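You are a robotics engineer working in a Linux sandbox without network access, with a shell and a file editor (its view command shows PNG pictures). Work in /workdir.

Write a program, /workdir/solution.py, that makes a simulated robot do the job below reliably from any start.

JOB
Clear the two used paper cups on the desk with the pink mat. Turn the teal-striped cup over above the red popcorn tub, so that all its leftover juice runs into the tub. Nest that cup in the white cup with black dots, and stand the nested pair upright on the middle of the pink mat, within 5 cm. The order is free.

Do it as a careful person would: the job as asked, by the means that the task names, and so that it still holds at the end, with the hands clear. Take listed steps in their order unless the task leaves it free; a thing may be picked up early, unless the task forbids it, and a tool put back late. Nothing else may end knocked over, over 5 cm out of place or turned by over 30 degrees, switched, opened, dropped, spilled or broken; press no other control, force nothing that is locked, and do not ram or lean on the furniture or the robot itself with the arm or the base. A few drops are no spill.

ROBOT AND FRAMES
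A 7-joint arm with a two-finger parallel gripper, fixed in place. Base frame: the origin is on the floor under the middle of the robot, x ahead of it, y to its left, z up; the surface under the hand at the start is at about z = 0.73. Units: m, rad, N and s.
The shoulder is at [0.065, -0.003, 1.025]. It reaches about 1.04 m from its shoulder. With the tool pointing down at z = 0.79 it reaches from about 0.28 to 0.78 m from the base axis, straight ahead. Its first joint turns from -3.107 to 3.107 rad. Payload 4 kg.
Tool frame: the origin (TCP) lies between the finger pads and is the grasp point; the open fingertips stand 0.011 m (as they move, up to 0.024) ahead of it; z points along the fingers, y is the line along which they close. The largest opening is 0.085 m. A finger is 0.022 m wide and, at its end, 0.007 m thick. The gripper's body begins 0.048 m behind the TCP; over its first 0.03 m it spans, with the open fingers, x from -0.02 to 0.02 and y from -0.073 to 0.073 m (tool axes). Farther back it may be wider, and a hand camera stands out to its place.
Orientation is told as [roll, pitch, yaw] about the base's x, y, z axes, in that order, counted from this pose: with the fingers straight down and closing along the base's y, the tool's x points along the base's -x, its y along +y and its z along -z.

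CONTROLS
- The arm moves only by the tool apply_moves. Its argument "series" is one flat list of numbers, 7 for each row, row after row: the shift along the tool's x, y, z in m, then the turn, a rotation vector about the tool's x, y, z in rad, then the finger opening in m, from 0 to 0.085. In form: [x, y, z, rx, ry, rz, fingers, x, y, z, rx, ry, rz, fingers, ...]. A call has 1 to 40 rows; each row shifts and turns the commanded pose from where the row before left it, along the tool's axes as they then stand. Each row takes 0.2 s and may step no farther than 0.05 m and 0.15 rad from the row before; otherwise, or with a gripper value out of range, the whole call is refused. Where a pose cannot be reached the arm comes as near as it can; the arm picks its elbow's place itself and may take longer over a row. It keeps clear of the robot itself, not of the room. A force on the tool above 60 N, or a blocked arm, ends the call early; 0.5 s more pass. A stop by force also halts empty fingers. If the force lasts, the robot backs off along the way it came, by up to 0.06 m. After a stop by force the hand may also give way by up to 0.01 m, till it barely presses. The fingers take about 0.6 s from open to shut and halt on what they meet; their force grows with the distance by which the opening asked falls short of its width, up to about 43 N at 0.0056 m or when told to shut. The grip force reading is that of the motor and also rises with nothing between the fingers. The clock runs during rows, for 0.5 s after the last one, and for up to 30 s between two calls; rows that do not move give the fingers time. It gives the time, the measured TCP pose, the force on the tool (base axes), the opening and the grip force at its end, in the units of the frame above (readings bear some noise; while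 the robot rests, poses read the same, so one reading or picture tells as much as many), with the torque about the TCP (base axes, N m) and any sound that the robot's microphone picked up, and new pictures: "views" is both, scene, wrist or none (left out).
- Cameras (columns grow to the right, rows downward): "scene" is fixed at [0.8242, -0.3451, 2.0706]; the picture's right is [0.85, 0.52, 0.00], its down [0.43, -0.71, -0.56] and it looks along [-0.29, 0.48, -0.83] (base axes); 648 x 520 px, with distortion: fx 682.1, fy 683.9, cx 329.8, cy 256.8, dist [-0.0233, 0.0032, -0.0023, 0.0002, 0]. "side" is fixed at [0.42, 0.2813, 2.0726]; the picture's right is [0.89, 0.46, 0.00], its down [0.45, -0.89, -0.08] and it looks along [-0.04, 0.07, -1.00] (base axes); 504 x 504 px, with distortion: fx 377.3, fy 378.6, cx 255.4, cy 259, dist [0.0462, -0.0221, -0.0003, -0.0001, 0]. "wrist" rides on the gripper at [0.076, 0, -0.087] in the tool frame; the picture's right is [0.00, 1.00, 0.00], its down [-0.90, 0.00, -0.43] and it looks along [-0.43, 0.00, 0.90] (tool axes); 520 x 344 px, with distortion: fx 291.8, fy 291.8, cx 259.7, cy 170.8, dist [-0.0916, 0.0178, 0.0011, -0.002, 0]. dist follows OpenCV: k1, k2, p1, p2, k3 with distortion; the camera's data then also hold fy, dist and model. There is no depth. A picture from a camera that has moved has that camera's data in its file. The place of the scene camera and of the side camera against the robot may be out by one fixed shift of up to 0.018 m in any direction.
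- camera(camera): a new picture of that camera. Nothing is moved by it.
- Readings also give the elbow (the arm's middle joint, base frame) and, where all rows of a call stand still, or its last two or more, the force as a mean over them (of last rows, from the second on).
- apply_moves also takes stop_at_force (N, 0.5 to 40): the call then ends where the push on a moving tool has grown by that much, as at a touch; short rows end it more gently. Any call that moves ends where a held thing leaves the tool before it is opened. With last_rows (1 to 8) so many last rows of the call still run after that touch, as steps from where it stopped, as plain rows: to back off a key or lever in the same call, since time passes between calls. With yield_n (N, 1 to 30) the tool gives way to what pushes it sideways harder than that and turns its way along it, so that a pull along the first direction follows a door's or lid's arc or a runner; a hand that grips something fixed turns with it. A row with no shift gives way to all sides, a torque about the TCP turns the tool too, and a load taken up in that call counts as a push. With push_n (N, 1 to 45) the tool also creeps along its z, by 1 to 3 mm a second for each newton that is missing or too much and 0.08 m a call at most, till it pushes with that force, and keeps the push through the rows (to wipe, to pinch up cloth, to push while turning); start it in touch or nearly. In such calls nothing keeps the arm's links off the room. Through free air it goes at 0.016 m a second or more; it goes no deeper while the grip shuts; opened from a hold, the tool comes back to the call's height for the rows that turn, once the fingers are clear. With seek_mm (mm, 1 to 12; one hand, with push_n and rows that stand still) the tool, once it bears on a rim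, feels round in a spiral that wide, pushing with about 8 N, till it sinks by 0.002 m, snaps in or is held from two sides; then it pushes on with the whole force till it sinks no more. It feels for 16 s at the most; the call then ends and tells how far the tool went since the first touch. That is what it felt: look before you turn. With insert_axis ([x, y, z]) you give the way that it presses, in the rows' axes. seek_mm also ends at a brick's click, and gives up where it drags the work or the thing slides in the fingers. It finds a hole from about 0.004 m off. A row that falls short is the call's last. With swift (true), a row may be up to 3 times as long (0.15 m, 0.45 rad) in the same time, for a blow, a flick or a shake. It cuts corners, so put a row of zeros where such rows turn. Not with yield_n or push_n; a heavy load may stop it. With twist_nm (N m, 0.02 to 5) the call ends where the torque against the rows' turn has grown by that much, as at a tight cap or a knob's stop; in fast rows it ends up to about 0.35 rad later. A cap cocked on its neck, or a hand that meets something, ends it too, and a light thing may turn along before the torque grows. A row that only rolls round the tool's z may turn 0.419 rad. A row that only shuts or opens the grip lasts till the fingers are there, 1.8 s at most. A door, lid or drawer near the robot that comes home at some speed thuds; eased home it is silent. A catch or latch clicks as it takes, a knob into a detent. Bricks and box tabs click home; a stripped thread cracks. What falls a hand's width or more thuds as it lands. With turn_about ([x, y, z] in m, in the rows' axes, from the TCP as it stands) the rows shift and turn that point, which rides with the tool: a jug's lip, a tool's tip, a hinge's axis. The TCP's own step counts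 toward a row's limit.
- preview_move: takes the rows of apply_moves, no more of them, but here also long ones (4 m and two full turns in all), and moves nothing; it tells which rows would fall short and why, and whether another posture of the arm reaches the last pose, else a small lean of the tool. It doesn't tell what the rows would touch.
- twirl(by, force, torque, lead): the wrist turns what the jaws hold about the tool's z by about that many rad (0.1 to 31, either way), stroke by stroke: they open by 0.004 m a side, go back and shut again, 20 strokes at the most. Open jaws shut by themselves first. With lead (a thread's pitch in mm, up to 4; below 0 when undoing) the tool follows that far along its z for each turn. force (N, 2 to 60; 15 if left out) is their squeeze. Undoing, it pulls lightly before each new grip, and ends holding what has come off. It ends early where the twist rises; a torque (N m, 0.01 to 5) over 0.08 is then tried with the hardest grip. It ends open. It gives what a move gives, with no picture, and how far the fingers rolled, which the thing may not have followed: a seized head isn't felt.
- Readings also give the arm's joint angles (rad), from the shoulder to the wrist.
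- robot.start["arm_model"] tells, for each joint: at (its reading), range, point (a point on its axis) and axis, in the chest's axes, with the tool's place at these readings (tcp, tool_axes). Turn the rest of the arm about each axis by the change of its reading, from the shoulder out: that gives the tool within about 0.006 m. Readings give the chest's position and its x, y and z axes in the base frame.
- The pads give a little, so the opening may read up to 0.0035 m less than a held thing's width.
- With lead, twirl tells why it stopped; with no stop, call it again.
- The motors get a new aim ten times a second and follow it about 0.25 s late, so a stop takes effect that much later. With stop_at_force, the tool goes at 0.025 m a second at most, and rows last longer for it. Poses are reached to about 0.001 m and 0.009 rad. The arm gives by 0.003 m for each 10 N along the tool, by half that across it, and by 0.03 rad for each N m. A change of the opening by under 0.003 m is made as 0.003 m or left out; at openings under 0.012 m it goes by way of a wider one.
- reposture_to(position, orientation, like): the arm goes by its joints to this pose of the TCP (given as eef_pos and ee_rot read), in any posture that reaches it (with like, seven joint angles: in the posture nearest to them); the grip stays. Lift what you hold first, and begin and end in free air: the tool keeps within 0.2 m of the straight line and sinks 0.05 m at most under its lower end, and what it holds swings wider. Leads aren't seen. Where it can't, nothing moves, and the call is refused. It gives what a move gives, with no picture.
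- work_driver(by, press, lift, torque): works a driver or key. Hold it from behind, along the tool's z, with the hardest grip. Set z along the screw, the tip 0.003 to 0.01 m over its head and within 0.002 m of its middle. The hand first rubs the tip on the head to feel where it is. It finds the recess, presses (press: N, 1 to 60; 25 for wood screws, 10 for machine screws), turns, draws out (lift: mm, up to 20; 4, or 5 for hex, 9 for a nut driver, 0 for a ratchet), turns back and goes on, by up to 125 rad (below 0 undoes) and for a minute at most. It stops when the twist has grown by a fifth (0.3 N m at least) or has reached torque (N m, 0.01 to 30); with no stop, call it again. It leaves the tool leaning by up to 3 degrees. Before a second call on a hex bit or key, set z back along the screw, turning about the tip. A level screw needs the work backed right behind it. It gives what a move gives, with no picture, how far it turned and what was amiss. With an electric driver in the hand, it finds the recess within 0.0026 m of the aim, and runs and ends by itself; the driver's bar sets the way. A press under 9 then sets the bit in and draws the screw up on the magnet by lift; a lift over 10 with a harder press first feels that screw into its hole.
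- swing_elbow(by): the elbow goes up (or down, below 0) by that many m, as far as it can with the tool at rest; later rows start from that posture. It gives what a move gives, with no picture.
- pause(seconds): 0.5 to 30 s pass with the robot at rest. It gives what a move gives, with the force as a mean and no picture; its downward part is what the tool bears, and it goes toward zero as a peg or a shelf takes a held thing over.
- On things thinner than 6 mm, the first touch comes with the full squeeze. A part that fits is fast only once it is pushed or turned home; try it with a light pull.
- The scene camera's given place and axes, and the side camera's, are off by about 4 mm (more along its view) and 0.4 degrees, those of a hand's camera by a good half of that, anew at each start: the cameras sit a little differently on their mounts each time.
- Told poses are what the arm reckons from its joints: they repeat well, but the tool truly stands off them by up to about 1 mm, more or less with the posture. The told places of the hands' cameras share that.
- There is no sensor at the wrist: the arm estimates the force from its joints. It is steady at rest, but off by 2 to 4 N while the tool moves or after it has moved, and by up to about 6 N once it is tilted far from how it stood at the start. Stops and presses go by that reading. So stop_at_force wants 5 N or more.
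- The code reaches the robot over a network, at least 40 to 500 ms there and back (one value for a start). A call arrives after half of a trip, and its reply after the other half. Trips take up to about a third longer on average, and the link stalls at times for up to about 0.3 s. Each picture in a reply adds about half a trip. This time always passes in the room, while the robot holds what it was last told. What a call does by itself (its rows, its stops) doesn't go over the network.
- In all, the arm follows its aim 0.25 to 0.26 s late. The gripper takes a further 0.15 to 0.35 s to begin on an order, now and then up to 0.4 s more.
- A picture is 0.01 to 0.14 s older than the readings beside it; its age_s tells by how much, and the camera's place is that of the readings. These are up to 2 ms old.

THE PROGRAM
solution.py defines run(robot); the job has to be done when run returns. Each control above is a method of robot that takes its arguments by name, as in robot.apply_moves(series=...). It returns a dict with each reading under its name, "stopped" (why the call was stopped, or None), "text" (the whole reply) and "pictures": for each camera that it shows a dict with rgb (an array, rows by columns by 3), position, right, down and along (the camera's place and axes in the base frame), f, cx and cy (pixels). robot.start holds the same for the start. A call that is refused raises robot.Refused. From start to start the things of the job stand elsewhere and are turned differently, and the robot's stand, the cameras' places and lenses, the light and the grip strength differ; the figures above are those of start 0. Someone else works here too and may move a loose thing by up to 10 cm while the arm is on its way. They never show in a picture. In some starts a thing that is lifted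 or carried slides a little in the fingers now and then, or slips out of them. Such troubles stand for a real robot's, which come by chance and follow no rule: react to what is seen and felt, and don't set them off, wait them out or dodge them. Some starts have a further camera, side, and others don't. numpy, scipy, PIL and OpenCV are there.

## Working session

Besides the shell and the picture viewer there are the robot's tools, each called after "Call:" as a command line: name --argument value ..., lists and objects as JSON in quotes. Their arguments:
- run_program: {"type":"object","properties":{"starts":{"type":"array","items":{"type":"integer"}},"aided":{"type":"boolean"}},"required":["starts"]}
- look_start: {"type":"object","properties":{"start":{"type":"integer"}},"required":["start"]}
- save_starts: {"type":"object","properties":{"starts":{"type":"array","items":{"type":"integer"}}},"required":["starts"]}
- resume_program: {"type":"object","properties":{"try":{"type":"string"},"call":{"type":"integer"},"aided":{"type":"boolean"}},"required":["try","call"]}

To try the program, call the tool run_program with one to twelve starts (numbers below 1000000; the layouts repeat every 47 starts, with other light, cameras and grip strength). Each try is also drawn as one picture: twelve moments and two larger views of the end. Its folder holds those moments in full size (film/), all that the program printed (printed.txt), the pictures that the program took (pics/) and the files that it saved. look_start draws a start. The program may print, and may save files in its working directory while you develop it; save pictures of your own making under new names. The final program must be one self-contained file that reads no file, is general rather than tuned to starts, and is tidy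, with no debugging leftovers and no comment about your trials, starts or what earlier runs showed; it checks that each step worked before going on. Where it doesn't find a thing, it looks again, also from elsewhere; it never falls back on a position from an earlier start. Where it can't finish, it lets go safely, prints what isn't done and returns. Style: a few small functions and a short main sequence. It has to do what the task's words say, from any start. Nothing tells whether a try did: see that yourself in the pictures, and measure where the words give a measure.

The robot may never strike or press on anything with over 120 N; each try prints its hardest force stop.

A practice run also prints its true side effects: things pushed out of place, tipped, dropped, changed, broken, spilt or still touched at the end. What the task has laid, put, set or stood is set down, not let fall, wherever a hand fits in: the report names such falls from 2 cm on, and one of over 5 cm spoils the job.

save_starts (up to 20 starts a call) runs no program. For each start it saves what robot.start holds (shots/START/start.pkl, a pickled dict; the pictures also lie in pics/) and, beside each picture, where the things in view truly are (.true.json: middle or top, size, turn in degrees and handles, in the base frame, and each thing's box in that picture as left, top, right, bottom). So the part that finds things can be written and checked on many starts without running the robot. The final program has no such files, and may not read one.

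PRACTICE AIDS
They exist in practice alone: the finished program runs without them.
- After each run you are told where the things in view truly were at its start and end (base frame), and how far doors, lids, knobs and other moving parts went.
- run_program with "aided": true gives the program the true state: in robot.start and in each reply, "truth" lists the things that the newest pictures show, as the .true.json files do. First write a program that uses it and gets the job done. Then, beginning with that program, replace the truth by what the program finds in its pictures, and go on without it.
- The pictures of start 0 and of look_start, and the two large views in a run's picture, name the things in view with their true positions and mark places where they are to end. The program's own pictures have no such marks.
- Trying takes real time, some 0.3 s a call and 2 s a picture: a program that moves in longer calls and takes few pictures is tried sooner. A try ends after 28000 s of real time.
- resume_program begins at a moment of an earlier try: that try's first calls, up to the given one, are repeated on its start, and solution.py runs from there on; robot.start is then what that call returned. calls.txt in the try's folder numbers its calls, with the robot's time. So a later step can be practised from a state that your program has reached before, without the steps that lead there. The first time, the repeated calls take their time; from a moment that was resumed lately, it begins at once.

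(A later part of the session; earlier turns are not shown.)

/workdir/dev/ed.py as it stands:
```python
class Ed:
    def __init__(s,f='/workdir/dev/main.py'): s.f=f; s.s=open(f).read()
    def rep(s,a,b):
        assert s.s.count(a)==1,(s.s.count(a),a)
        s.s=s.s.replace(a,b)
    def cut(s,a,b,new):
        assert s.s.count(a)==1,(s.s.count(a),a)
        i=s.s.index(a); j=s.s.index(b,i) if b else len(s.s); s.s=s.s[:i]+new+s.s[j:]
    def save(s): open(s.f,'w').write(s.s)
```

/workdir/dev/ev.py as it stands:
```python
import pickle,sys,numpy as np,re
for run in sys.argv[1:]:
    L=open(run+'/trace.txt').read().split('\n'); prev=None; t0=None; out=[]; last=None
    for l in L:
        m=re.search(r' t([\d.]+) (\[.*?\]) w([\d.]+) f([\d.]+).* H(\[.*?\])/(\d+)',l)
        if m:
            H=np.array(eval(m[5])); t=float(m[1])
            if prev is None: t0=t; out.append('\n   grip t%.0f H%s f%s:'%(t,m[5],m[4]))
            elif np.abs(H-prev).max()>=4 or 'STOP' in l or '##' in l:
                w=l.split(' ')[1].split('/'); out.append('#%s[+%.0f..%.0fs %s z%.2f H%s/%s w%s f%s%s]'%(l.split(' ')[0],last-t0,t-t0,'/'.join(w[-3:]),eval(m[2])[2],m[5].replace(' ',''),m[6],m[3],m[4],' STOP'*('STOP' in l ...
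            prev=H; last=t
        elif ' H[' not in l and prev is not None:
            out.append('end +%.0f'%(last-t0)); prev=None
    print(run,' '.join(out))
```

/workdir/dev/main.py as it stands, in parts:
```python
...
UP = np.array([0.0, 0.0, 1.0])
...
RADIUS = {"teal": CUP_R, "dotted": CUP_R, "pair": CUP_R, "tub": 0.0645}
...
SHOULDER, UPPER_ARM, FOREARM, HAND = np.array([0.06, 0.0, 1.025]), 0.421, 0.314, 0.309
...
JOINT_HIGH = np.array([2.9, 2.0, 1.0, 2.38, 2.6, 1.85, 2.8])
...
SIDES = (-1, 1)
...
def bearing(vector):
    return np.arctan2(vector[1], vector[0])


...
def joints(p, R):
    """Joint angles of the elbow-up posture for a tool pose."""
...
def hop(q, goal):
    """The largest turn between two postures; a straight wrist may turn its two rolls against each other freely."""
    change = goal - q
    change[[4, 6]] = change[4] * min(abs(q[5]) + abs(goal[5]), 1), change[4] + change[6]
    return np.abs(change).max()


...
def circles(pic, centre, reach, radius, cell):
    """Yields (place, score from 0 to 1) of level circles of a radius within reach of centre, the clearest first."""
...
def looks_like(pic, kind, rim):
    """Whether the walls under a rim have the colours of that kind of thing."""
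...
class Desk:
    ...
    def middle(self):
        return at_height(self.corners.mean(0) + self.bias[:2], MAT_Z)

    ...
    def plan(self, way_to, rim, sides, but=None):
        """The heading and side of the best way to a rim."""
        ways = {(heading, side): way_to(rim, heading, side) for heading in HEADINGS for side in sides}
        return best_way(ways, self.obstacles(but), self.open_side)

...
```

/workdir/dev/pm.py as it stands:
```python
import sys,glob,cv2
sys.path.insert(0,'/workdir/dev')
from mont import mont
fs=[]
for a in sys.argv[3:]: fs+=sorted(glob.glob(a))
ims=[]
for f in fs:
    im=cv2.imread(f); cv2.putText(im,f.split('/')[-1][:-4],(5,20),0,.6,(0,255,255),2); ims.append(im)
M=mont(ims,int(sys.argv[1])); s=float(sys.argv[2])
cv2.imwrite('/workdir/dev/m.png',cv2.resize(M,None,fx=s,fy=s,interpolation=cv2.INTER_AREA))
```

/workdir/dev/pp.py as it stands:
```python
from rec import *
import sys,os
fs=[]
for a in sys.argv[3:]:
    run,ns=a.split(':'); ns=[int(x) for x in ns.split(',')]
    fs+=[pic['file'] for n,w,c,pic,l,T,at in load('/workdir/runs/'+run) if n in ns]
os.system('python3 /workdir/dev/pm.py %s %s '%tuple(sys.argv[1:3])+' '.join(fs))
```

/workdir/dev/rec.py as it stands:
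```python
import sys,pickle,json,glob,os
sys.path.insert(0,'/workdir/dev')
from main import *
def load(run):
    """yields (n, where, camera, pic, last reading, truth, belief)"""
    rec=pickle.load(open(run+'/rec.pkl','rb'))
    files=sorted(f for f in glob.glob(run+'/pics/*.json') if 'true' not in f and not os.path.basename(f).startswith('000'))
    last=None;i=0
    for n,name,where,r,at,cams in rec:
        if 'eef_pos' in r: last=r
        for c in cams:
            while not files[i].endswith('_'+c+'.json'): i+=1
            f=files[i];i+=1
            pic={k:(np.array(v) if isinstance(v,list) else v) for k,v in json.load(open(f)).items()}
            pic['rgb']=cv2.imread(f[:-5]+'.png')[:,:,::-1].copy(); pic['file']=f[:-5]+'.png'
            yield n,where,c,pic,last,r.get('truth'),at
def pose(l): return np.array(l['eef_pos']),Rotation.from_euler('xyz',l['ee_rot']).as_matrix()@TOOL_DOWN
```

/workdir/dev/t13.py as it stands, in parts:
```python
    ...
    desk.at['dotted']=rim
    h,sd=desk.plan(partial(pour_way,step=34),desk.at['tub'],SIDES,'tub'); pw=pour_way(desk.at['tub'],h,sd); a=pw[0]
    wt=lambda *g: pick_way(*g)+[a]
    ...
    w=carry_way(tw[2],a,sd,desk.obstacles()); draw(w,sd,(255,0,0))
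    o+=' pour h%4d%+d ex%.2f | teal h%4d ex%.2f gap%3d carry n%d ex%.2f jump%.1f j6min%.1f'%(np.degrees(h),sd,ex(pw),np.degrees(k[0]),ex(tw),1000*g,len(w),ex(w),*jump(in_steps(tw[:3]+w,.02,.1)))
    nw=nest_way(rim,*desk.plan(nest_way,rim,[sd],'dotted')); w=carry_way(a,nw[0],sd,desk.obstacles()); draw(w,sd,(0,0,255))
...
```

View /workdir/dev/m.png

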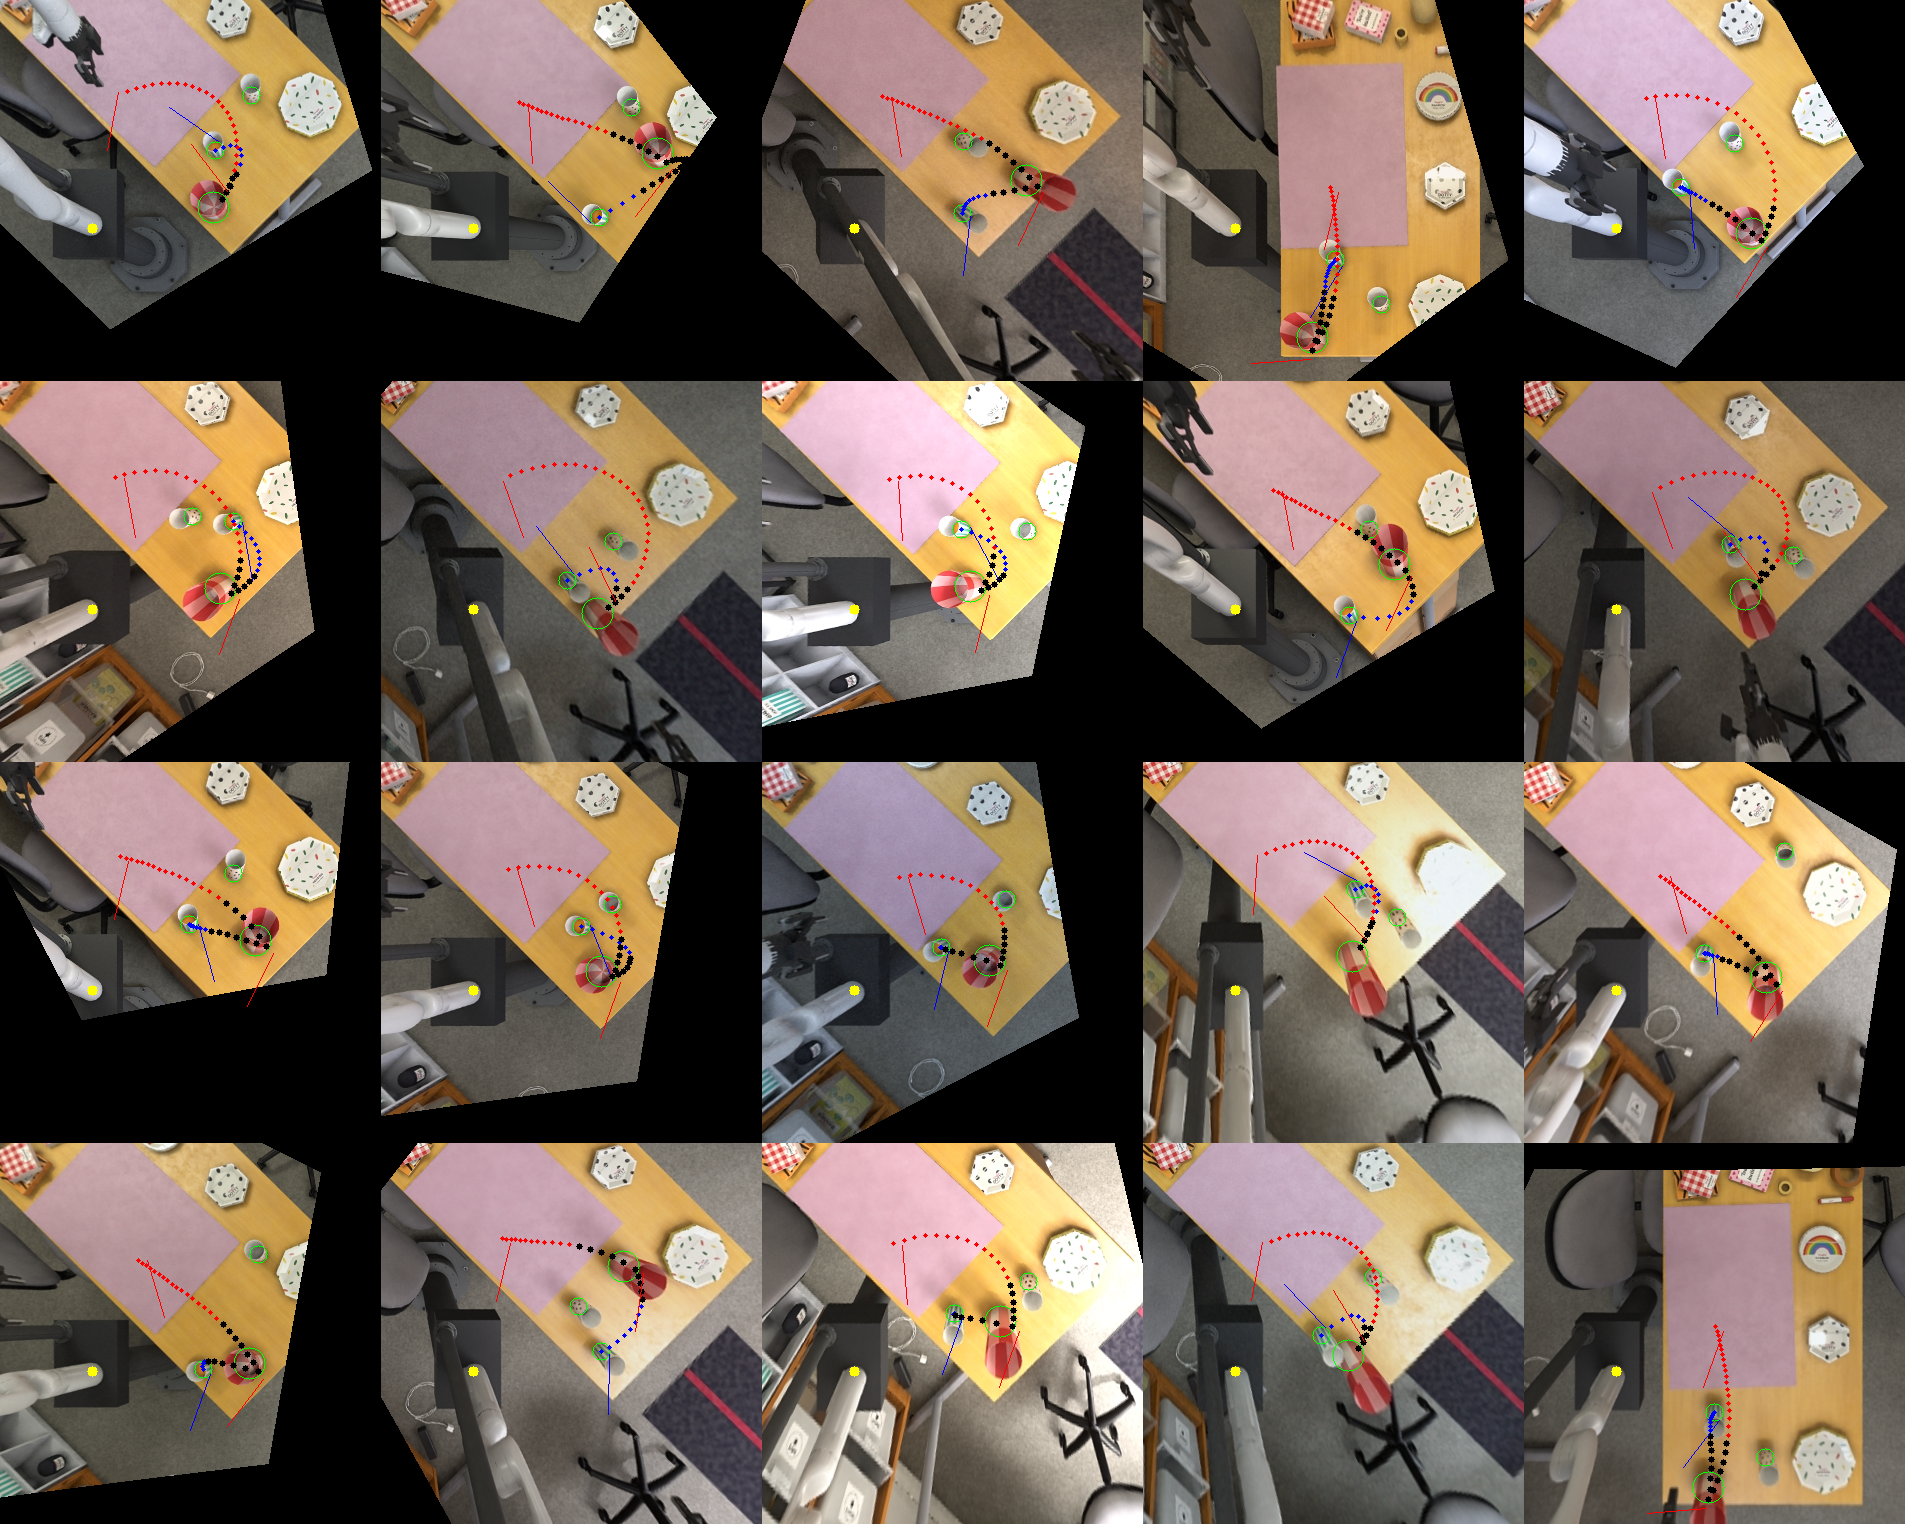

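```bash
cd /workdir/dev && python3 - <<'E'
from ed import Ed
e=Ed()
e.cut("def joints(p, R)","def hop(",'''def joints(p, R):
    """Joint angles of the elbow-up posture for a tool pose, the wrist bent backwards where its roll allows."""
    d = p - HAND * R[:, 2] - SHOULDER
    bend = np.arccos(np.clip((d @ d - UPPER_ARM ** 2 - FOREARM ** 2) / (2 * UPPER_ARM * FOREARM), -1, 1))
    lean = np.arctan2(np.hypot(*d[:2]), d[2]) - np.arctan2(FOREARM * np.sin(bend), UPPER_ARM + FOREARM * np.cos(bend))
    wrist = Rotation.from_euler("ZY", [bearing(d), lean + bend]).as_matrix().T @ R
    a, b, c = bearing(wrist[:, 2]), np.arccos(wrist[2, 2].clip(-1, 1)), np.arctan2(wrist[2, 1], -wrist[2, 0])
    if abs(a) > np.pi - JOINT_HIGH[4]:
        return np.array([bearing(d), lean, 0.0, bend, wrapped(np.pi - a), -b, -c])
    return np.array([bearing(d), lean, 0.0, bend, -a, b, wrapped(np.pi - c)])


''')
e.rep("def apart(a, b)",'''def wrapped(angle):
    return (angle + np.pi) % (2 * np.pi) - np.pi


def apart(a, b)''')
e.rep("off = (bearing(R[:, 2]) - bearing(wrist) + np.pi) % (2 * np.pi) - np.pi","off = wrapped(bearing(R[:, 2]) - bearing(wrist))")
e.rep("    q = np.array([joints(p, R) for p, R in way])\n","    q = np.unwrap([joints(p, R) for p, R in way], axis=0)\n")
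e.save()
E
sed -i "s/jump(in_steps(tw\[:3\]+w,.02,.1)))/jump(in_steps(tw[:3]+w+pw,.02,.1)))+' j5 %.1f j7 %.1f..%.1f'%(max(abs(joints(*x)[4]) for x in pw),joints(*pw[0])[6],joints(*pw[-1])[6])/" t13.py; python3 t13.py; python3 - <<'E'
import pickle,sys,numpy as np
sys.path.insert(0,'/workdir/dev')
from rec import *
for s in (1,9,13,14):
  for n,name,where,r,at,c in pickle.load(open(f'/workdir/runs/022_start{s}/rec.pkl','rb')):
    if where.endswith('pour/follow'): print(s,np.round(r['joint angles'],1),np.round(joints(*pose(r)),1))
E
```

```text
 0 dot ex-0.51 pour h -48+1 ex0.01 | teal h -29 ex-0.29 gap 86 carry n11 ex-0.32 jump0.0 j6min1.1 j5 2.2 j7 1.1..-2.8 | nest ex-0.08 -0.08
 1 dot ex-0.39 pour h  54-1 ex-0.12 | teal h  84 ex-0.14 gap 86 carry n15 ex-0.16 jump0.1 j6min0.8 j5 2.3 j7 -1.9..2.5 | nest ex-0.16 -0.19
 2 dot ex-0.34 pour h  59-1 ex-0.16 | teal h  78 ex-0.17 gap 86 carry n14 ex-0.30 jump0.1 j6min1.0 j5 2.2 j7 -1.6..2.5 | nest ex-0.18 -0.18
 3 dot ex-0.38 pour h   0-1 ex-0.00 | teal h  54 ex-0.15 gap 79 carry n19 ex-0.40 jump0.0 j6min1.0 j5 2.1 j7 -1.2..2.8 | nest ex-0.18 -0.25
 4 dot ex-0.36 pour h  54-1 ex0.01 | teal h  90 ex-0.09 gap 86 carry n17 ex-0.08 jump0.1 j6min0.9 j5 2.2 j7 -1.2..2.7 | nest ex-0.17 -0.17
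 5 dot ex-0.38 pour h  66-1 ex0.01 | teal h  96 ex-0.29 gap 82 carry n15 ex-0.14 jump0.0 j6min1.2 j5 2.2 j7 -1.1..2.8 | nest ex-0.15 -0.15
 6 dot ex-0.37 pour h -59+1 ex0.01 | teal h -48 ex-0.16 gap 86 carry n11 ex-0.37 jump0.0 j6min1.0 j5 2.2 j7 1.1..-2.8 | nest ex-0.20 -0.20
 7 dot ex-0.41 pour h  72-1 ex0.02 | teal h 114 ex-0.15 gap 53 carry n15 ex-0.28 jump0.0 j6min1.2 j5 2.2 j7 -1.0..2.8 | nest ex-0.15 -0.15
 8 dot ex-0.27 pour h  59-1 ex-0.09 | teal h  66 ex-0.19 gap 86 carry n12 ex-0.27 jump0.0 j6min1.0 j5 2.1 j7 -1.5..2.6 | nest ex-0.14 -0.14
 9 dot ex-0.27 pour h -48+1 ex-0.00 | teal h -36 ex-0.25 gap 86 carry n10 ex-0.39 jump0.0 j6min1.1 j5 2.1 j7 1.1..-2.8 | nest ex-0.14 -0.14
10 dot ex-0.38 pour h  59-1 ex-0.12 | teal h 102 ex-0.20 gap 76 carry n16 ex-0.44 jump0.1 j6min1.0 j5 2.2 j7 -1.5..2.6 | nest ex-0.03 -0.03
11 dot ex-0.27 pour h  66-1 ex0.01 | teal h 108 ex-0.17 gap 13 carry n14 ex-0.30 jump0.0 j6min1.2 j5 2.2 j7 -1.1..2.7 | nest ex-0.20 -0.20
12 dot ex-0.19 pour h  66-1 ex-0.01 | teal h  72 ex-0.13 gap 36 carry n11 ex-0.10 jump0.1 j6min0.9 j5 2.1 j7 -1.2..2.7 | nest ex-0.23 -0.23
13 dot ex-0.50 pour h -42+1 ex0.01 | teal h -24 ex-0.29 gap 86 carry n12 ex-0.14 jump0.0 j6min1.2 j5 2.2 j7 1.1..-2.8 | nest ex-0.07 -0.07
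14 dot ex-0.20 pour h  54-1 ex-0.04 | teal h  90 ex-0.14 gap 71 carry n15 ex-0.33 jump0.0 j6min1.0 j5 2.1 j7 -1.3..2.7 | nest ex-0.20 -0.23
15 dot ex-0.17 pour h  48-1 ex-0.06 | teal h  66 ex-0.20 gap 50 carry n11 ex-0.44 jump0.1 j6min1.0 j5 2.1 j7 -1.4..2.7 | nest ex-0.20 -0.23
16 dot ex-0.32 pour h  78-1 ex-0.18 | teal h  84 ex-0.19 gap 86 carry n14 ex-0.12 jump0.1 j6min1.0 j5 2.2 j7 -1.7..2.5 | nest ex-0.02 -0.02
17 dot ex-0.38 pour h  66-1 ex-0.05 | teal h  66 ex-0.14 gap 35 carry n10 ex-0.18 jump0.1 j6min0.8 j5 2.1 j7 -1.4..2.7 | nest ex-0.16 -0.16
18 dot ex-0.41 pour h -54+1 ex0.02 | teal h -42 ex-0.14 gap 67 carry n10 ex-0.35 jump0.1 j6min1.0 j5 2.2 j7 1.0..-2.8 | nest ex-0.00 -0.00
19 dot ex-0.00 pour h   0-1 ex-0.03 | teal h  48 ex-0.15 gap 74 carry n17 ex-0.41 jump0.0 j6min1.0 j5 2.1 j7 -1.3..2.7 | nest ex-0.18 -0.20
1 [ 0.   1.  -0.1  1.   2.  -0.7 -0.9] [ 0.1  1.   0.   1.   1.9 -0.7 -0.9]
1 [-0.3  1.2 -0.7  1.5  1.1 -0.7  1.9] [ 0.1  1.1  0.   1.6  0.9 -1.2  1.5]
1 [-0.3  1.2 -0.6  1.6  1.  -1.2  2.9] [ 0.1  1.1  0.   1.6  0.8 -1.6  2.6]
1 [ 0.2  1.   0.5  0.9  1.8 -1.  -1.7] [ 0.1  1.   0.   0.9  2.2 -0.8 -1.9]
9 [ 0.8  0.7  0.2  1.6 -2.1 -1.1  0.4] [ 0.7  0.7  0.   1.6 -2.  -1.2  0.3]
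9 [ 1.2  1.1  0.6  1.9 -2.  -1.1 -1.6] [ 0.8  1.   0.   1.9 -1.7 -1.5 -1.7]
9 [ 1.4  1.3  0.8  2.  -2.1 -1.2 -2.5] [ 0.9  1.1  0.   1.9 -1.7 -1.9 -2.8]
9 [ 0.6  0.7 -0.1  1.5 -2.1 -1.2  1.1] [ 0.7  0.7  0.   1.5 -2.1 -1.2  1.1]
13 [ 1.   0.7  0.2  1.6 -2.1 -1.2  0.3] [ 0.9  0.7  0.   1.6 -2.  -1.3  0.3]
13 [ 1.4  1.1  0.6  1.9 -2.1 -1.2 -1.5] [ 1.   1.   0.   1.9 -1.8 -1.6 -1.7]
13 [ 1.6  1.3  0.8  1.9 -2.2 -1.2 -2.4] [ 1.1  1.1  0.   1.9 -1.8 -1.9 -2.8]
13 [ 0.9  0.7  0.   1.5 -2.2 -1.2  1.1] [ 0.9  0.7  0.   1.5 -2.2 -1.2  1.1]
14 [-0.5  0.8 -0.2  1.4  2.  -1.  -0.5] [-0.3  0.8  0.   1.4  1.9 -1.1 -0.4]
14 [-0.9  1.1 -0.6  1.8  1.8 -1.   1.6] [-0.5  1.   0.   1.8  1.5 -1.5  1.6]
14 [-1.   1.3 -0.8  1.9  1.8 -1.1  2.7] [-0.5  1.1  0.   1.9  1.4 -1.8  2.7]
14 [-0.2  0.8  0.4  1.4  1.9 -1.2 -1.2] [-0.4  0.8  0.   1.3  2.1 -1.1 -1.3]
```

```bash
cd /workdir/dev && python3 - <<'E'
from ed import Ed
e=Ed()
e.rep('''    heading, side = desk.plan(partial(pour_way, step=34), desk.at["tub"], SIDES, "tub")
''','''    side = 1 if bearing(desk.at["tub"]) > bearing(desk.middle()) else -1
    heading, _ = desk.plan(partial(pour_way, step=34), desk.at["tub"], [side], "tub")
''')
e.save()
E
sed -i "s/desk.at\['tub'\],SIDES,'tub')/desk.at['tub'],[-1],'tub')/" t13.py; python3 t13.py | sed -n '1p;7p;10p;14p;19p'; cd ..; cat dev/main.py dev/wrap.py > solution.py
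```

```text
 0 dot ex-0.51 pour h  72-1 ex0.03 | teal h 102 ex-0.25 gap 50 carry n14 ex-0.15 jump0.0 j6min1.2 j5 2.2 j7 -1.1..2.7 | nest ex-0.09 -0.09
 6 dot ex-0.37 pour h  54-1 ex0.02 | teal h  96 ex-0.09 gap -2 carry n14 ex-0.30 jump0.0 j6min1.1 j5 2.1 j7 -1.1..2.8 | nest ex-0.17 -0.17
 9 dot ex-0.27 pour h -29-1 ex0.02 | teal h -12 ex0.00 gap 68 carry n12 ex0.00 jump0.1 j6min0.6 j5 1.3 j7 0.4..2.8 | nest ex-0.02 -0.22
13 dot ex-0.50 pour h  78-1 ex0.03 | teal h 108 ex-0.24 gap 84 carry n14 ex-0.00 jump0.0 j6min1.2 j5 2.2 j7 -1.1..2.7 | nest ex-0.07 -0.07
18 dot ex-0.41 pour h  72-1 ex0.04 | teal h -90 ex0.06 gap 55 carry n20 ex-0.04 jump3.1 j6min0.1 j5 2.2 j7 -1.0..2.8 | nest ex-0.01 -0.01
```

Call:
run_program --starts '[0,1,3,5,8,9,10,13]' --aided true

```text
start 0: the program ran to its end; ended at 115 s after 66 calls; force stops 0; side effects: none; picture: runs/023_start0/film.png
truly, at the start (base frame, m): treat cup middle [0.553, 0.295, 0.765], turned 139.0 degrees; popcorn tub middle [0.544, 0.071, 0.785], turned 32.0 degrees; treat cup middle [0.693, 0.51, 0.765], turned 59.0 degrees; pink desk mat middle [0.216, 0.654, 0.731], turned 47.0 degrees
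truly, at the end (base frame, m): treat cup middle [0.212, 0.654, 0.795], turned 109.0 degrees; popcorn tub middle [0.544, 0.071, 0.785], turned 32.0 degrees; treat cup middle [0.212, 0.654, 0.768], turned 93.0 degrees; pink desk mat middle [0.216, 0.654, 0.731], turned 47.0 degrees
near [0. 3.] 0.76
near [0. 0.] 0.83
bite 6.7
posture [ 0.  -0.   0.1 -0.  -0.  -0.   0. ]
tub 50 0 156
bite 6.7
Done.

start 1: the program ran to its end; ended at 186 s after 111 calls; force stops 0; side effects: none; picture: runs/023_start1/film.png
truly, at the start (base frame, m): treat cup middle [0.567, 0.039, 0.765], turned -63.0 degrees; popcorn tub middle [0.797, 0.286, 0.785], turned 48.0 degrees; treat cup middle [0.696, 0.467, 0.765], turned -61.0 degrees; pink desk mat middle [0.251, 0.619, 0.731], turned 47.0 degrees
truly, at the end (base frame, m): treat cup middle [0.24, 0.624, 0.795], turned -114.0 degrees; popcorn tub middle [0.797, 0.286, 0.785], turned 48.0 degrees; treat cup middle [0.24, 0.624, 0.768], turned -54.0 degrees; pink desk mat middle [0.251, 0.619, 0.731], turned 47.0 degrees; plate pack middle [0.637, 0.778, 0.74], turned 45.0 degrees
truly, parts that move: grey office chair seat turns from 0 (shut) to 360 (open) degrees: 0 at the start, 0 to 0 on the way, 0 at the end
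near [21. 12.] 0.16
centre_dotted: the dotted cup has moved
near [0. 0.] 0.8
near [0. 0.] 0.85
bite 4.6
posture [ 0.  -0.   0.1  0.  -0.1 -0.   0. ]
tub 63 0 204
bite 2.7
nest_teal: the cup has slid too far down in the fingers
near [0. 3.] 0.68
bite 7.6
Done.

start 3: the program ran to its end; ended at 145 s after 90 calls; force stops 0; side effects: none; picture: runs/023_start3/film.png
truly, at the start (base frame, m): treat cup middle [0.473, -0.132, 0.765], turned 79.0 degrees; popcorn tub middle [0.382, -0.438, 0.785], turned 13.0 degrees; treat cup middle [0.65, -0.306, 0.765], turned -167.0 degrees; pink desk mat middle [0.495, 0.279, 0.731], turned -179.0 degrees
truly, at the end (base frame, m): treat cup middle [0.488, 0.28, 0.795], turned 100.0 degrees; popcorn tub middle [0.382, -0.438, 0.785], turned 13.0 degrees; treat cup middle [0.488, 0.28, 0.768], turned -69.0 degrees; pink desk mat middle [0.495, 0.279, 0.731], turned -179.0 degrees; plate pack middle [0.9, 0.15, 0.74], turned 0.0 degrees
near [0. 0.] 0.81
centre_dotted: the cup slipped out of the fingers
near [0. 3.] 0.71
near [0. 3.] 0.73
bite 6.4
posture [ 0.  -0.   0.1  0.  -0.1 -0.   0. ]
tub 56 0 182
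bite 5.6
Done.

start 5: the program ran to its end; ended at 139 s after 73 calls; force stops 0; side effects: none; picture: runs/023_start5/film.png
truly, at the start (base frame, m): treat cup middle [0.632, 0.354, 0.765], turned -88.0 degrees; popcorn tub middle [0.583, 0.089, 0.785], turned -120.0 degrees; treat cup middle [0.471, 0.373, 0.765], turned -87.0 degrees; pink desk mat middle [0.145, 0.654, 0.731], turned 47.0 degrees
truly, at the end (base frame, m): treat cup middle [0.139, 0.659, 0.794], turned -92.0 degrees; popcorn tub middle [0.583, 0.089, 0.785], turned -120.0 degrees; treat cup middle [0.139, 0.659, 0.768], turned -120.0 degrees; pink desk mat middle [0.145, 0.654, 0.731], turned 47.0 degrees
near [0. 0.] 0.72
centre_dotted: the cup slipped out of the fingers
near [0. 0.] 0.79
bite 6.8
posture [ 0.  0.  0. -0. -0. -0.  0.]
tub 51 0 201
bite 5.2
Done.

start 8: the program ran to its end; ended at 174 s after 117 calls; force stops 0; side effects: none; picture: runs/023_start8/film.png
truly, at the start (base frame, m): treat cup middle [0.528, -0.038, 0.765], turned 24.0 degrees; popcorn tub middle [0.705, 0.166, 0.785], turned 141.0 degrees; treat cup middle [0.609, 0.299, 0.765], turned -167.0 degrees; pink desk mat middle [0.216, 0.583, 0.731], turned 47.0 degrees
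truly, at the end (base frame, m): treat cup middle [0.205, 0.59, 0.794], turned 62.0 degrees; popcorn tub middle [0.705, 0.166, 0.785], turned 141.0 degrees; treat cup middle [0.205, 0.59, 0.768], turned -148.0 degrees; pink desk mat middle [0.216, 0.583, 0.731], turned 47.0 degrees; plate pack middle [0.601, 0.742, 0.74], turned 45.0 degrees
truly, parts that move: grey office chair seat turns from 0 (shut) to 360 (open) degrees: 0 at the start, 0 to 0 on the way, 0 at the end
near [0. 0.] 0.79
near [0. 0.] 0.88
bite 6.4
posture [-0.  0. -0. -0.  0.  0. -0.]
tub 58 0 177
bite 5.2
nest_teal: the nested pair was not where it seemed to be
Done.

start 9: the program ran to its end; ended at 151 s after 99 calls; force stops 0; side effects: none; picture: runs/023_start9/film.png
truly, at the start (base frame, m): treat cup middle [0.502, 0.273, 0.765], turned -61.0 degrees; popcorn tub middle [0.562, 0.077, 0.785], turned -48.0 degrees; treat cup middle [0.754, 0.229, 0.765], turned -132.0 degrees; pink desk mat middle [0.18, 0.619, 0.731], turned 47.0 degrees
truly, at the end (base frame, m): treat cup middle [0.168, 0.628, 0.796], turned -77.0 degrees; popcorn tub middle [0.562, 0.077, 0.785], turned -48.0 degrees; treat cup middle [0.168, 0.628, 0.768], turned -64.0 degrees; pink desk mat middle [0.18, 0.619, 0.731], turned 47.0 degrees; plate pack middle [0.566, 0.778, 0.74], turned 45.0 degrees
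truly, parts that move: grey office chair seat turns from 0 (shut) to 360 (open) degrees: 0 at the start, 0 to 0 on the way, 0 at the end
near [3. 0.] 0.8
near [0. 3.] 0.83
bite 5.9
posture [ 0. -0.  0.  0. -0. -0.  0.]
tub 59 0 195
nest_teal: the cup slipped out of the fingers
near [0. 0.] 0.59
bite 6.6
Done.

start 10: the program ran to its end; ended at 229 s after 134 calls; force stops 0; side effects: none; picture: runs/023_start10/film.png
truly, at the start (base frame, m): treat cup middle [0.45, 0.259, 0.765], turned 5.0 degrees; popcorn tub middle [0.714, 0.194, 0.785], turned -101.0 degrees; treat cup middle [0.627, 0.462, 0.765], turned 38.0 degrees; pink desk mat middle [0.216, 0.654, 0.731], turned 47.0 degrees
truly, at the end (base frame, m): treat cup middle [0.218, 0.657, 0.794], turned -99.0 degrees; popcorn tub middle [0.714, 0.194, 0.785], turned -101.0 degrees; treat cup middle [0.218, 0.657, 0.768], turned -30.0 degrees; pink desk mat middle [0.216, 0.654, 0.731], turned 47.0 degrees
near [0. 0.] 0.74
centre_dotted: the cup slipped out of the fingers
near [0. 0.] 0.66
centre_dotted: the cup slipped out of the fingers
near [-3.  0.] 0.67
near [0. 0.] 0.79
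bite 7.2
posture [ 0.  -0.   0.1  0.  -0.1 -0.   0. ]
tub 46 0 184
nest_teal: the cup slipped out of the fingers
near [0. 3.] 0.69
bite 7.2
Done.

start 13: the program ran to its end; ended at 115 s after 66 calls; force stops 0; side effects: none; picture: runs/023_start13/film.png
truly, at the start (base frame, m): treat cup middle [0.53, 0.423, 0.765], turned -29.0 degrees; popcorn tub middle [0.517, 0.158, 0.785], turned 113.0 degrees; treat cup middle [0.697, 0.312, 0.765], turned 114.0 degrees; pink desk mat middle [0.18, 0.689, 0.731], turned 47.0 degrees
truly, at the end (base frame, m): treat cup middle [0.176, 0.7, 0.794], turned -64.0 degrees; popcorn tub middle [0.517, 0.158, 0.785], turned 113.0 degrees; treat cup middle [0.176, 0.7, 0.768], turned 174.0 degrees; pink desk mat middle [0.18, 0.689, 0.731], turned 47.0 degrees
near [3. 3.] 0.78
near [0. 3.] 0.77
bite 7.3
posture [ 0.  0.  0. -0. -0. -0.  0.]
tub 53 0 176
bite 7.3
Done.
```

```bash
cd /workdir; cp dev/main.py dev/main_v4.py; python3 dev/ev.py runs/023_start* | cut -c1-330; cat dev/chair.py; grep -h -o '"name": "[^"]*chair[^}]*' runs/02[23]_start*/pics/*.true.json shots/*/pics/*.true.json | cut -c1-150| sort | uniq | head; grep -h "lower\|let_go/fingers 4" runs/023_start{0,9,5}/trace.txt | cut -d'|' -f1 | cut -c1-210; cut -d'|' -f1 runs/023_start8/trace.txt | sed -n 58,80p | cut -c1-130
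```

```text
runs/023_start0 
   grip t24 H[-1, 1, 0] f42.3: end +8 
   grip t64 H[0, -2, 0] f42.1: end +40
runs/023_start1 
   grip t41 H[1, 0, 0] f23.6: end +7 
   grip t84 H[1, -4, -2] f0.7: #55[+0..2s send/check_grip/fingers z0.82 H[4,2,-4]/3 w5.3 f21.3] #72[+39..42s set_down/lower/send z0.82 H[-4,-1,-12]/5 w2.7 f19.2 STOP] end +44 
   grip t159 H[0, -2, 2] f23.5: end +11
runs/023_start10 
   grip t33 H[1, -1, 1] f43.2: #18[+0..3s carry/follow/send z0.85 H[-13,-69,-42]/0 w0.0 f33.9 STOP] end +6 
   grip t62 H[0, 0, 2] f43.1: #38[+0..3s carry/follow/send z0.85 H[-22,-58,-42]/0 w0.0 f35.5 STOP] end +6 
   grip t88 H[0, 1, 0] f43.3: end +7 
   grip t133 H[2, 0, 1] f43.2: #90[+20..26s pour/follow/send z0.94 H[4,1,-6]/4 w4.4 f39.5] #93[+26..33s carry/follow/send z0.85 H[8,-61,-42]/0 w0.0 f35.2 STOP] end +36 
   grip t203 H[2, -1, 1] f43.7: end +12
runs/023_start13 
   grip t23 H[-1, 0, 1] f23.5: end +8 
   grip t64 H[0, -1, 1] f24.1: end +39
runs/023_start3 
   grip t24 H[1, 0, 3] f23.0: #17[+0..6s carry/follow/send z0.85 H[-28,-37,-42]/0 w0.0 f16.8 STOP] end +8 
   grip t59 H[0, 0, 0] f23.0: end +5 
   grip t92 H[0, 0, 1] f23.1: #76[+34..38s nest/lower/send z0.84 H[1,-1,-3]/1 w5.6 f21.3 STOP] end +40
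runs/023_start5 
   grip t36 H[0, 1, 1] f33.3: #18[+0..5s carry/follow/send z0.85 H[0,3,-40]/0 w0.0 f24.8 STOP] end +8 
   grip t82 H[-1, -2, -1] f33.5: #59[+35..40s nest/lower/send z0.84 H[3,2,-4]/3 w5.2 f31.1 STOP] end +42
runs/023_start8 
   grip t30 H[1, 4, 1] f26.1: end +8 
   grip t85 H[1, 0, 0] f26.0: #57[+25..31s carry/follow/send z0.85 H[-2,3,-7]/3 w5.2 f23.6] #62[+34..38s nest/lower/send z0.84 H[-2,3,-6]/3 w5.2 f23.2 STOP] end +41
runs/023_start9 
   grip t21 H[1, 1, 1] f24.4: #19[+6..10s set_down/lower/send z0.81 H[3,0,-1]/4 w6.2 f23.4 STOP] end +12 
   grip t69 H[0, -2, -1] f24.6: #54[+24..28s carry/follow/send z0.85 H[-54,-75,-45]/0 w0.0 f20.7 STOP] end +30 
   grip t124 H[0, -1, 1] f25.3: end +10
import sys,pickle,json
import numpy as np
def ray(s,u,v):
    p=pickle.load(open(f'shots/{s}/start.pkl','rb'))['pictures']['scene']
    m=json.load(open(f'shots/{s}/pics/000_scene.true.json'))['things'][3]['centre']
    d=p['along']+p['right']*(u-p['cx'])/p['f']+p['down']*(v-p['cy'])/p['fy']
    return p['position']-np.r_[m[:2],0],d/np.linalg.norm(d)
L=[ray(14,552,106),ray(17,572,132),ray(5,420,57),ray(9,585,262)]
A=sum(np.eye(3)-np.outer(d,d) for o,d in L);b=sum((np.eye(3)-np.outer(d,d))@o for o,d in L)
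x=np.linalg.solve(A,b);print('chair top middle rel. to mat',x,[np.linalg.norm(np.cross(x-o,d)).round(3) for o,d in L])
18 centre_dotted/set_down/lower/send 10 t31.5 [0.175, 0.651, 0.81] w7.0 f43.3 Fz4 H[0, 2, 0]/1 
19 centre_dotted/set_down/let_go/fingers 4 t33.4 [0.175, 0.651, 0.81] w35.8 f0.0 Fz5 T:t[0.553, 0.295, 0.765]/0 p[0.544, 0.071, 0.785]/0 t[0.21, 0.655, 0.768]/0 
54 nest_teal/nest/lower/send 16 t103.5 [0.242, 0.635, 0.837] w6.7 f42.3 Fz5 H[1, -2, 0]/1 
55 nest_teal/nest/let_go/fingers 4 t105.3 [0.242, 0.634, 0.836] w35.8 f0.1 Fz3 T:t[0.212, 0.654, 0.795]/0 p[0.544, 0.071, 0.785]/0 t[0.212, 0.654, 0.768]/0 
19 centre_dotted/set_down/lower/send 10 t30.7 [0.132, 0.614, 0.812] w6.2 f23.4 Fz-1 H[3, 0, -1]/4 STOP stopped in row 10: the force on the tool changed by as much  
20 centre_dotted/set_down/lower/send/check_grip/fingers 4 t32.1 [0.132, 0.614, 0.812] w6.2 f23.7 Fz-1 H[4, 0, -1]/4 
21 centre_dotted/set_down/lower/send/check_grip/fingers 1 t32.9 [0.132, 0.614, 0.812] w6.2 f23.5 Fz-1 H[4, 0, -1]/4 
22 centre_dotted/set_down/let_go/fingers 4 t34.8 [0.132, 0.614, 0.812] w35.9 f0.1 Fz-2 T:t[0.502, 0.273, 0.765]/0 p[0.562, 0.077, 0.785]/0 t[0.167, 0.628, 0.768]/0 
58 make_safe/let_go/fingers 4 t101.8 [0.531, 0.453, 0.851] w35.9 f0.0 Fz-1 T:t[0.569, 0.406, 0.765]/0 p[0.562, 0.077, 0.785]/0 t[0.167, 0.628, 0.768]/0 
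82 nest_teal/nest/lower/send 16 t134.1 [0.204, 0.627, 0.836] w6.6 f25.3 Fz-1 H[1, -2, 0]/1 
83 nest_teal/nest/let_go/fingers 4 t136.1 [0.204, 0.627, 0.836] w35.9 f0.1 Fz-1 T:t[0.168, 0.628, 0.796]/0 p[0.562, 0.077, 0.785]/0 t[0.168, 0.628, 0.768]/0 
22 make_safe/let_go/fingers 4 t46.4 [0.111, 0.65, 0.849] w36.0 f0.0 Fz0 T:t[0.632, 0.354, 0.765]/0 p[0.583, 0.089, 0.785]/0 t[0.143, 0.658, 0.768]/0 
59 nest_teal/nest/lower/send 16 t121.6 [0.181, 0.654, 0.841] w5.2 f31.1 Fz3 H[3, 2, -4]/3 STOP stopped in row 16: the force on the tool changed by as much  
60 nest_teal/nest/lower/send/check_grip/fingers 4 t123.1 [0.18, 0.654, 0.841] w5.2 f31.1 Fz2 H[3, 1, -4]/3 
61 nest_teal/nest/lower/send/check_grip/fingers 1 t124.1 [0.18, 0.654, 0.841] w5.2 f31.0 Fz2 H[3, 2, -4]/3 
62 nest_teal/nest/let_go/fingers 4 t126.2 [0.18, 0.653, 0.841] w36.0 f0.0 Fz1 T:t[0.139, 0.659, 0.794]/0 p[0.583, 0.089, 0.785]/0 t[0.139, 0.659, 0.768]/0 
58 nest_teal/nest/approach/carry/follow/send/call wrist H[-2, 2, -7]/3
59 nest_teal/nest/approach/look/picture wrist H[-2, 2, -7]/3
60 nest_teal/nest/approach/look/picture scene H[-2, 2, -7]/3
61 nest_teal/nest/follow/send 5 t119.7 [0.246, 0.59, 0.897] w5.2 f23.2 Fz1 H[-1, 3, -7]/3 
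62 nest_teal/nest/lower/send 16 t123.7 [0.245, 0.591, 0.842] w5.2 f23.2 Fz1 H[-2, 3, -6]/3 STOP stopped in row 16: the force on th
63 nest_teal/nest/lower/send/check_grip/fingers 4 t125.9 [0.245, 0.591, 0.842] w5.2 f23.0 Fz1 H[-2, 3, -6]/3 
64 nest_teal/nest/lower/send/check_grip/fingers 1 t126.7 [0.245, 0.591, 0.842] w5.2 f23.1 Fz1 H[-2, 3, -6]/3 
65 nest_teal/nest/let_go/fingers 4 t128.6 [0.245, 0.591, 0.842] w36.0 f0.0 Fz0 T:t[0.205, 0.59, 0.794]/0 p[0.705, 0.166, 0.785]/0 
66 nest_teal/nest/let_go/fingers 1 t129.4 [0.245, 0.591, 0.842] w36.0 f0.0 Fz1 
67 nest_teal/nest/let_go/follow/send 3 t130.7 [0.246, 0.591, 0.882] w36.0 f0.1 Fz0 
68 nest_teal/approach/travel/rise/follow/send 2 t132.0 [0.245, 0.591, 0.96] w36.0 f0.1 Fz1 
69 nest_teal/approach/travel/swing 0 t136.2 [0.358, 0.53, 0.959] w36.0 f0.2 Fz2 
70 nest_teal/approach/travel/follow/send 1 t137.0 [0.358, 0.531, 0.961] w36.0 f0.0 Fz2 
71 nest_teal/approach/look/picture wrist
72 nest_teal/approach/look/picture scene
73 nest_teal/approach/search/views/picture scene
74 nest_teal/approach/travel/swing 0 t140.2 [0.333, 0.558, 0.96] w36.0 f0.0 Fz-0 
75 nest_teal/approach/travel/follow/send 1 t141.0 [0.332, 0.559, 0.96] w36.0 f0.1 Fz0 
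76 nest_teal/approach/look/picture wrist
77 nest_teal/approach/look/picture scene
78 nest_teal/approach/travel/swing 0 t143.9 [0.356, 0.527, 0.96] w36.0 f0.1 Fz0 
79 nest_teal/approach/travel/follow/send 1 t144.8 [0.356, 0.528, 0.96] w36.0 f0.1 Fz-0 
80 nest_teal/approach/look/picture wristgrep: runs/02[23]_start*/pics/*.true.json: No such file or directory
```

```bash
cd /workdir && python3 dev/chair.py; cd dev; cat > t14.py <<'E'
# scores of the standing things in all look pictures of some runs, against the truth
from rec import *
import sys
def truths(T):
    cups=[t for t in T if t['name']=='treat cup' and t['tilt']<5]
    return [np.array(t['centre'])+.035*UP for t in cups]
for run in sys.argv[1:]:
    for n,w,c,pic,l,T,at in load(run):
        if 'look' not in w or c!='wrist': continue
        o=''
        for kind,rim in at.items():
            if rim is None or apart(rim,pose(l)[0])>.23: continue
            r,s=next(circles(pic,rim,.13,RADIUS[kind],.003),(rim,0))
            if s<.7 or not looks_like(pic,kind,r): o+=' %s d%.0f s%.2f like%d'%(kind,1000*apart(r,rim),s,looks_like(pic,kind,r))
        if o: print(run[-7:],n,w[:20],o)
E
python3 t14.py ../runs/023_start*; python3 pp.py 3 1 023_start8:71,76,80,72
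```

```text
chair top middle rel. to mat [-0.47708238 -0.08814878  1.10296199] [np.float64(0.044), np.float64(0.028), np.float64(0.04), np.float64(0.051)]
_start0 8 centre_dotted/approa  teal d107 s0.24 like0
_start0 34 empty_teal/approach/  tub d126 s0.44 like0
_start0 61 nest_teal/approach/l  pair d4 s0.68 like1
_start0 65 centre_pair/approach  pair d6 s0.67 like1
_start1 20 centre_dotted/approa  tub d13 s0.67 like1
_start1 42 empty_teal/approach/  teal d93 s0.36 like0
_start1 82 nest_teal/approach/l  teal d120 s0.34 like0
start10 9 centre_dotted/approa  teal d106 s0.33 like0 tub d99 s0.18 like0
start10 70 empty_teal/approach/  teal d39 s0.32 like0
start10 75 empty_teal/approach/  tub d34 s0.31 like1
start10 104 nest_teal/approach/l  teal d48 s0.34 like0
start10 129 nest_teal/approach/l  pair d3 s0.69 like1
start10 133 centre_pair/approach  pair d3 s0.65 like1
start13 8 centre_dotted/approa  tub d27 s0.25 like1
start13 34 empty_teal/approach/  tub d113 s0.31 like0
_start3 8 centre_dotted/approa  teal d122 s0.42 like0
_start3 55 empty_teal/approach/  tub d60 s0.17 like0
_start3 73 nest_teal/nest/appro  dotted d4 s0.61 like1
_start3 89 centre_pair/approach  pair d3 s0.68 like1
_start5 9 centre_dotted/approa  teal d13 s0.48 like0 tub d130 s0.16 like0
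_start5 38 empty_teal/approach/  tub d43 s0.23 like0
_start5 68 nest_teal/approach/l  pair d4 s0.70 like1
_start5 72 centre_pair/approach  pair d3 s0.67 like1
_start8 9 centre_dotted/approa  teal d130 s0.06 like0 tub d20 s0.65 like1
_start8 28 centre_dotted/approa  dotted d7 s0.67 like1
_start8 33 empty_teal/approach/  teal d26 s0.37 like0
_start8 59 nest_teal/nest/appro  dotted d3 s0.63 like1
_start8 71 nest_teal/approach/l  pair d15 s0.61 like0
_start8 76 nest_teal/approach/l  pair d39 s0.61 like1
_start8 80 nest_teal/approach/l  pair d16 s0.60 like0
_start8 85 nest_teal/approach/l  pair d47 s0.62 like0
_start8 89 nest_teal/approach/l  pair d16 s0.59 like0
_start8 94 nest_teal/approach/l  pair d39 s0.58 like1
_start8 99 nest_teal/approach/l  pair d39 s0.58 like1
_start8 103 nest_teal/approach/l  pair d0 s0.61 like1
_start8 107 centre_pair/approach  pair d16 s0.61 like0
_start8 112 centre_pair/approach  pair d39 s0.59 like1
_start8 116 centre_pair/approach  pair d0 s0.59 like1
_start9 8 centre_dotted/approa  teal d93 s0.30 like0 tub d111 s0.24 like0
_start9 29 centre_dotted/approa  dotted d6 s0.66 like1
_start9 37 empty_teal/approach/  tub d125 s0.44 like0
_start9 65 nest_teal/approach/l  dotted d0 s0.66 like1
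_start9 69 nest_teal/approach/l  teal d17 s0.66 like1 tub d91 s0.20 like0
_start9 79 nest_teal/nest/appro  dotted d0 s0.58 like1
_start9 89 nest_teal/approach/l  pair d0 s0.59 like1
_start9 93 centre_pair/approach  pair d15 s0.57 like0
_start9 98 centre_pair/approach  pair d13 s0.56 like0
```

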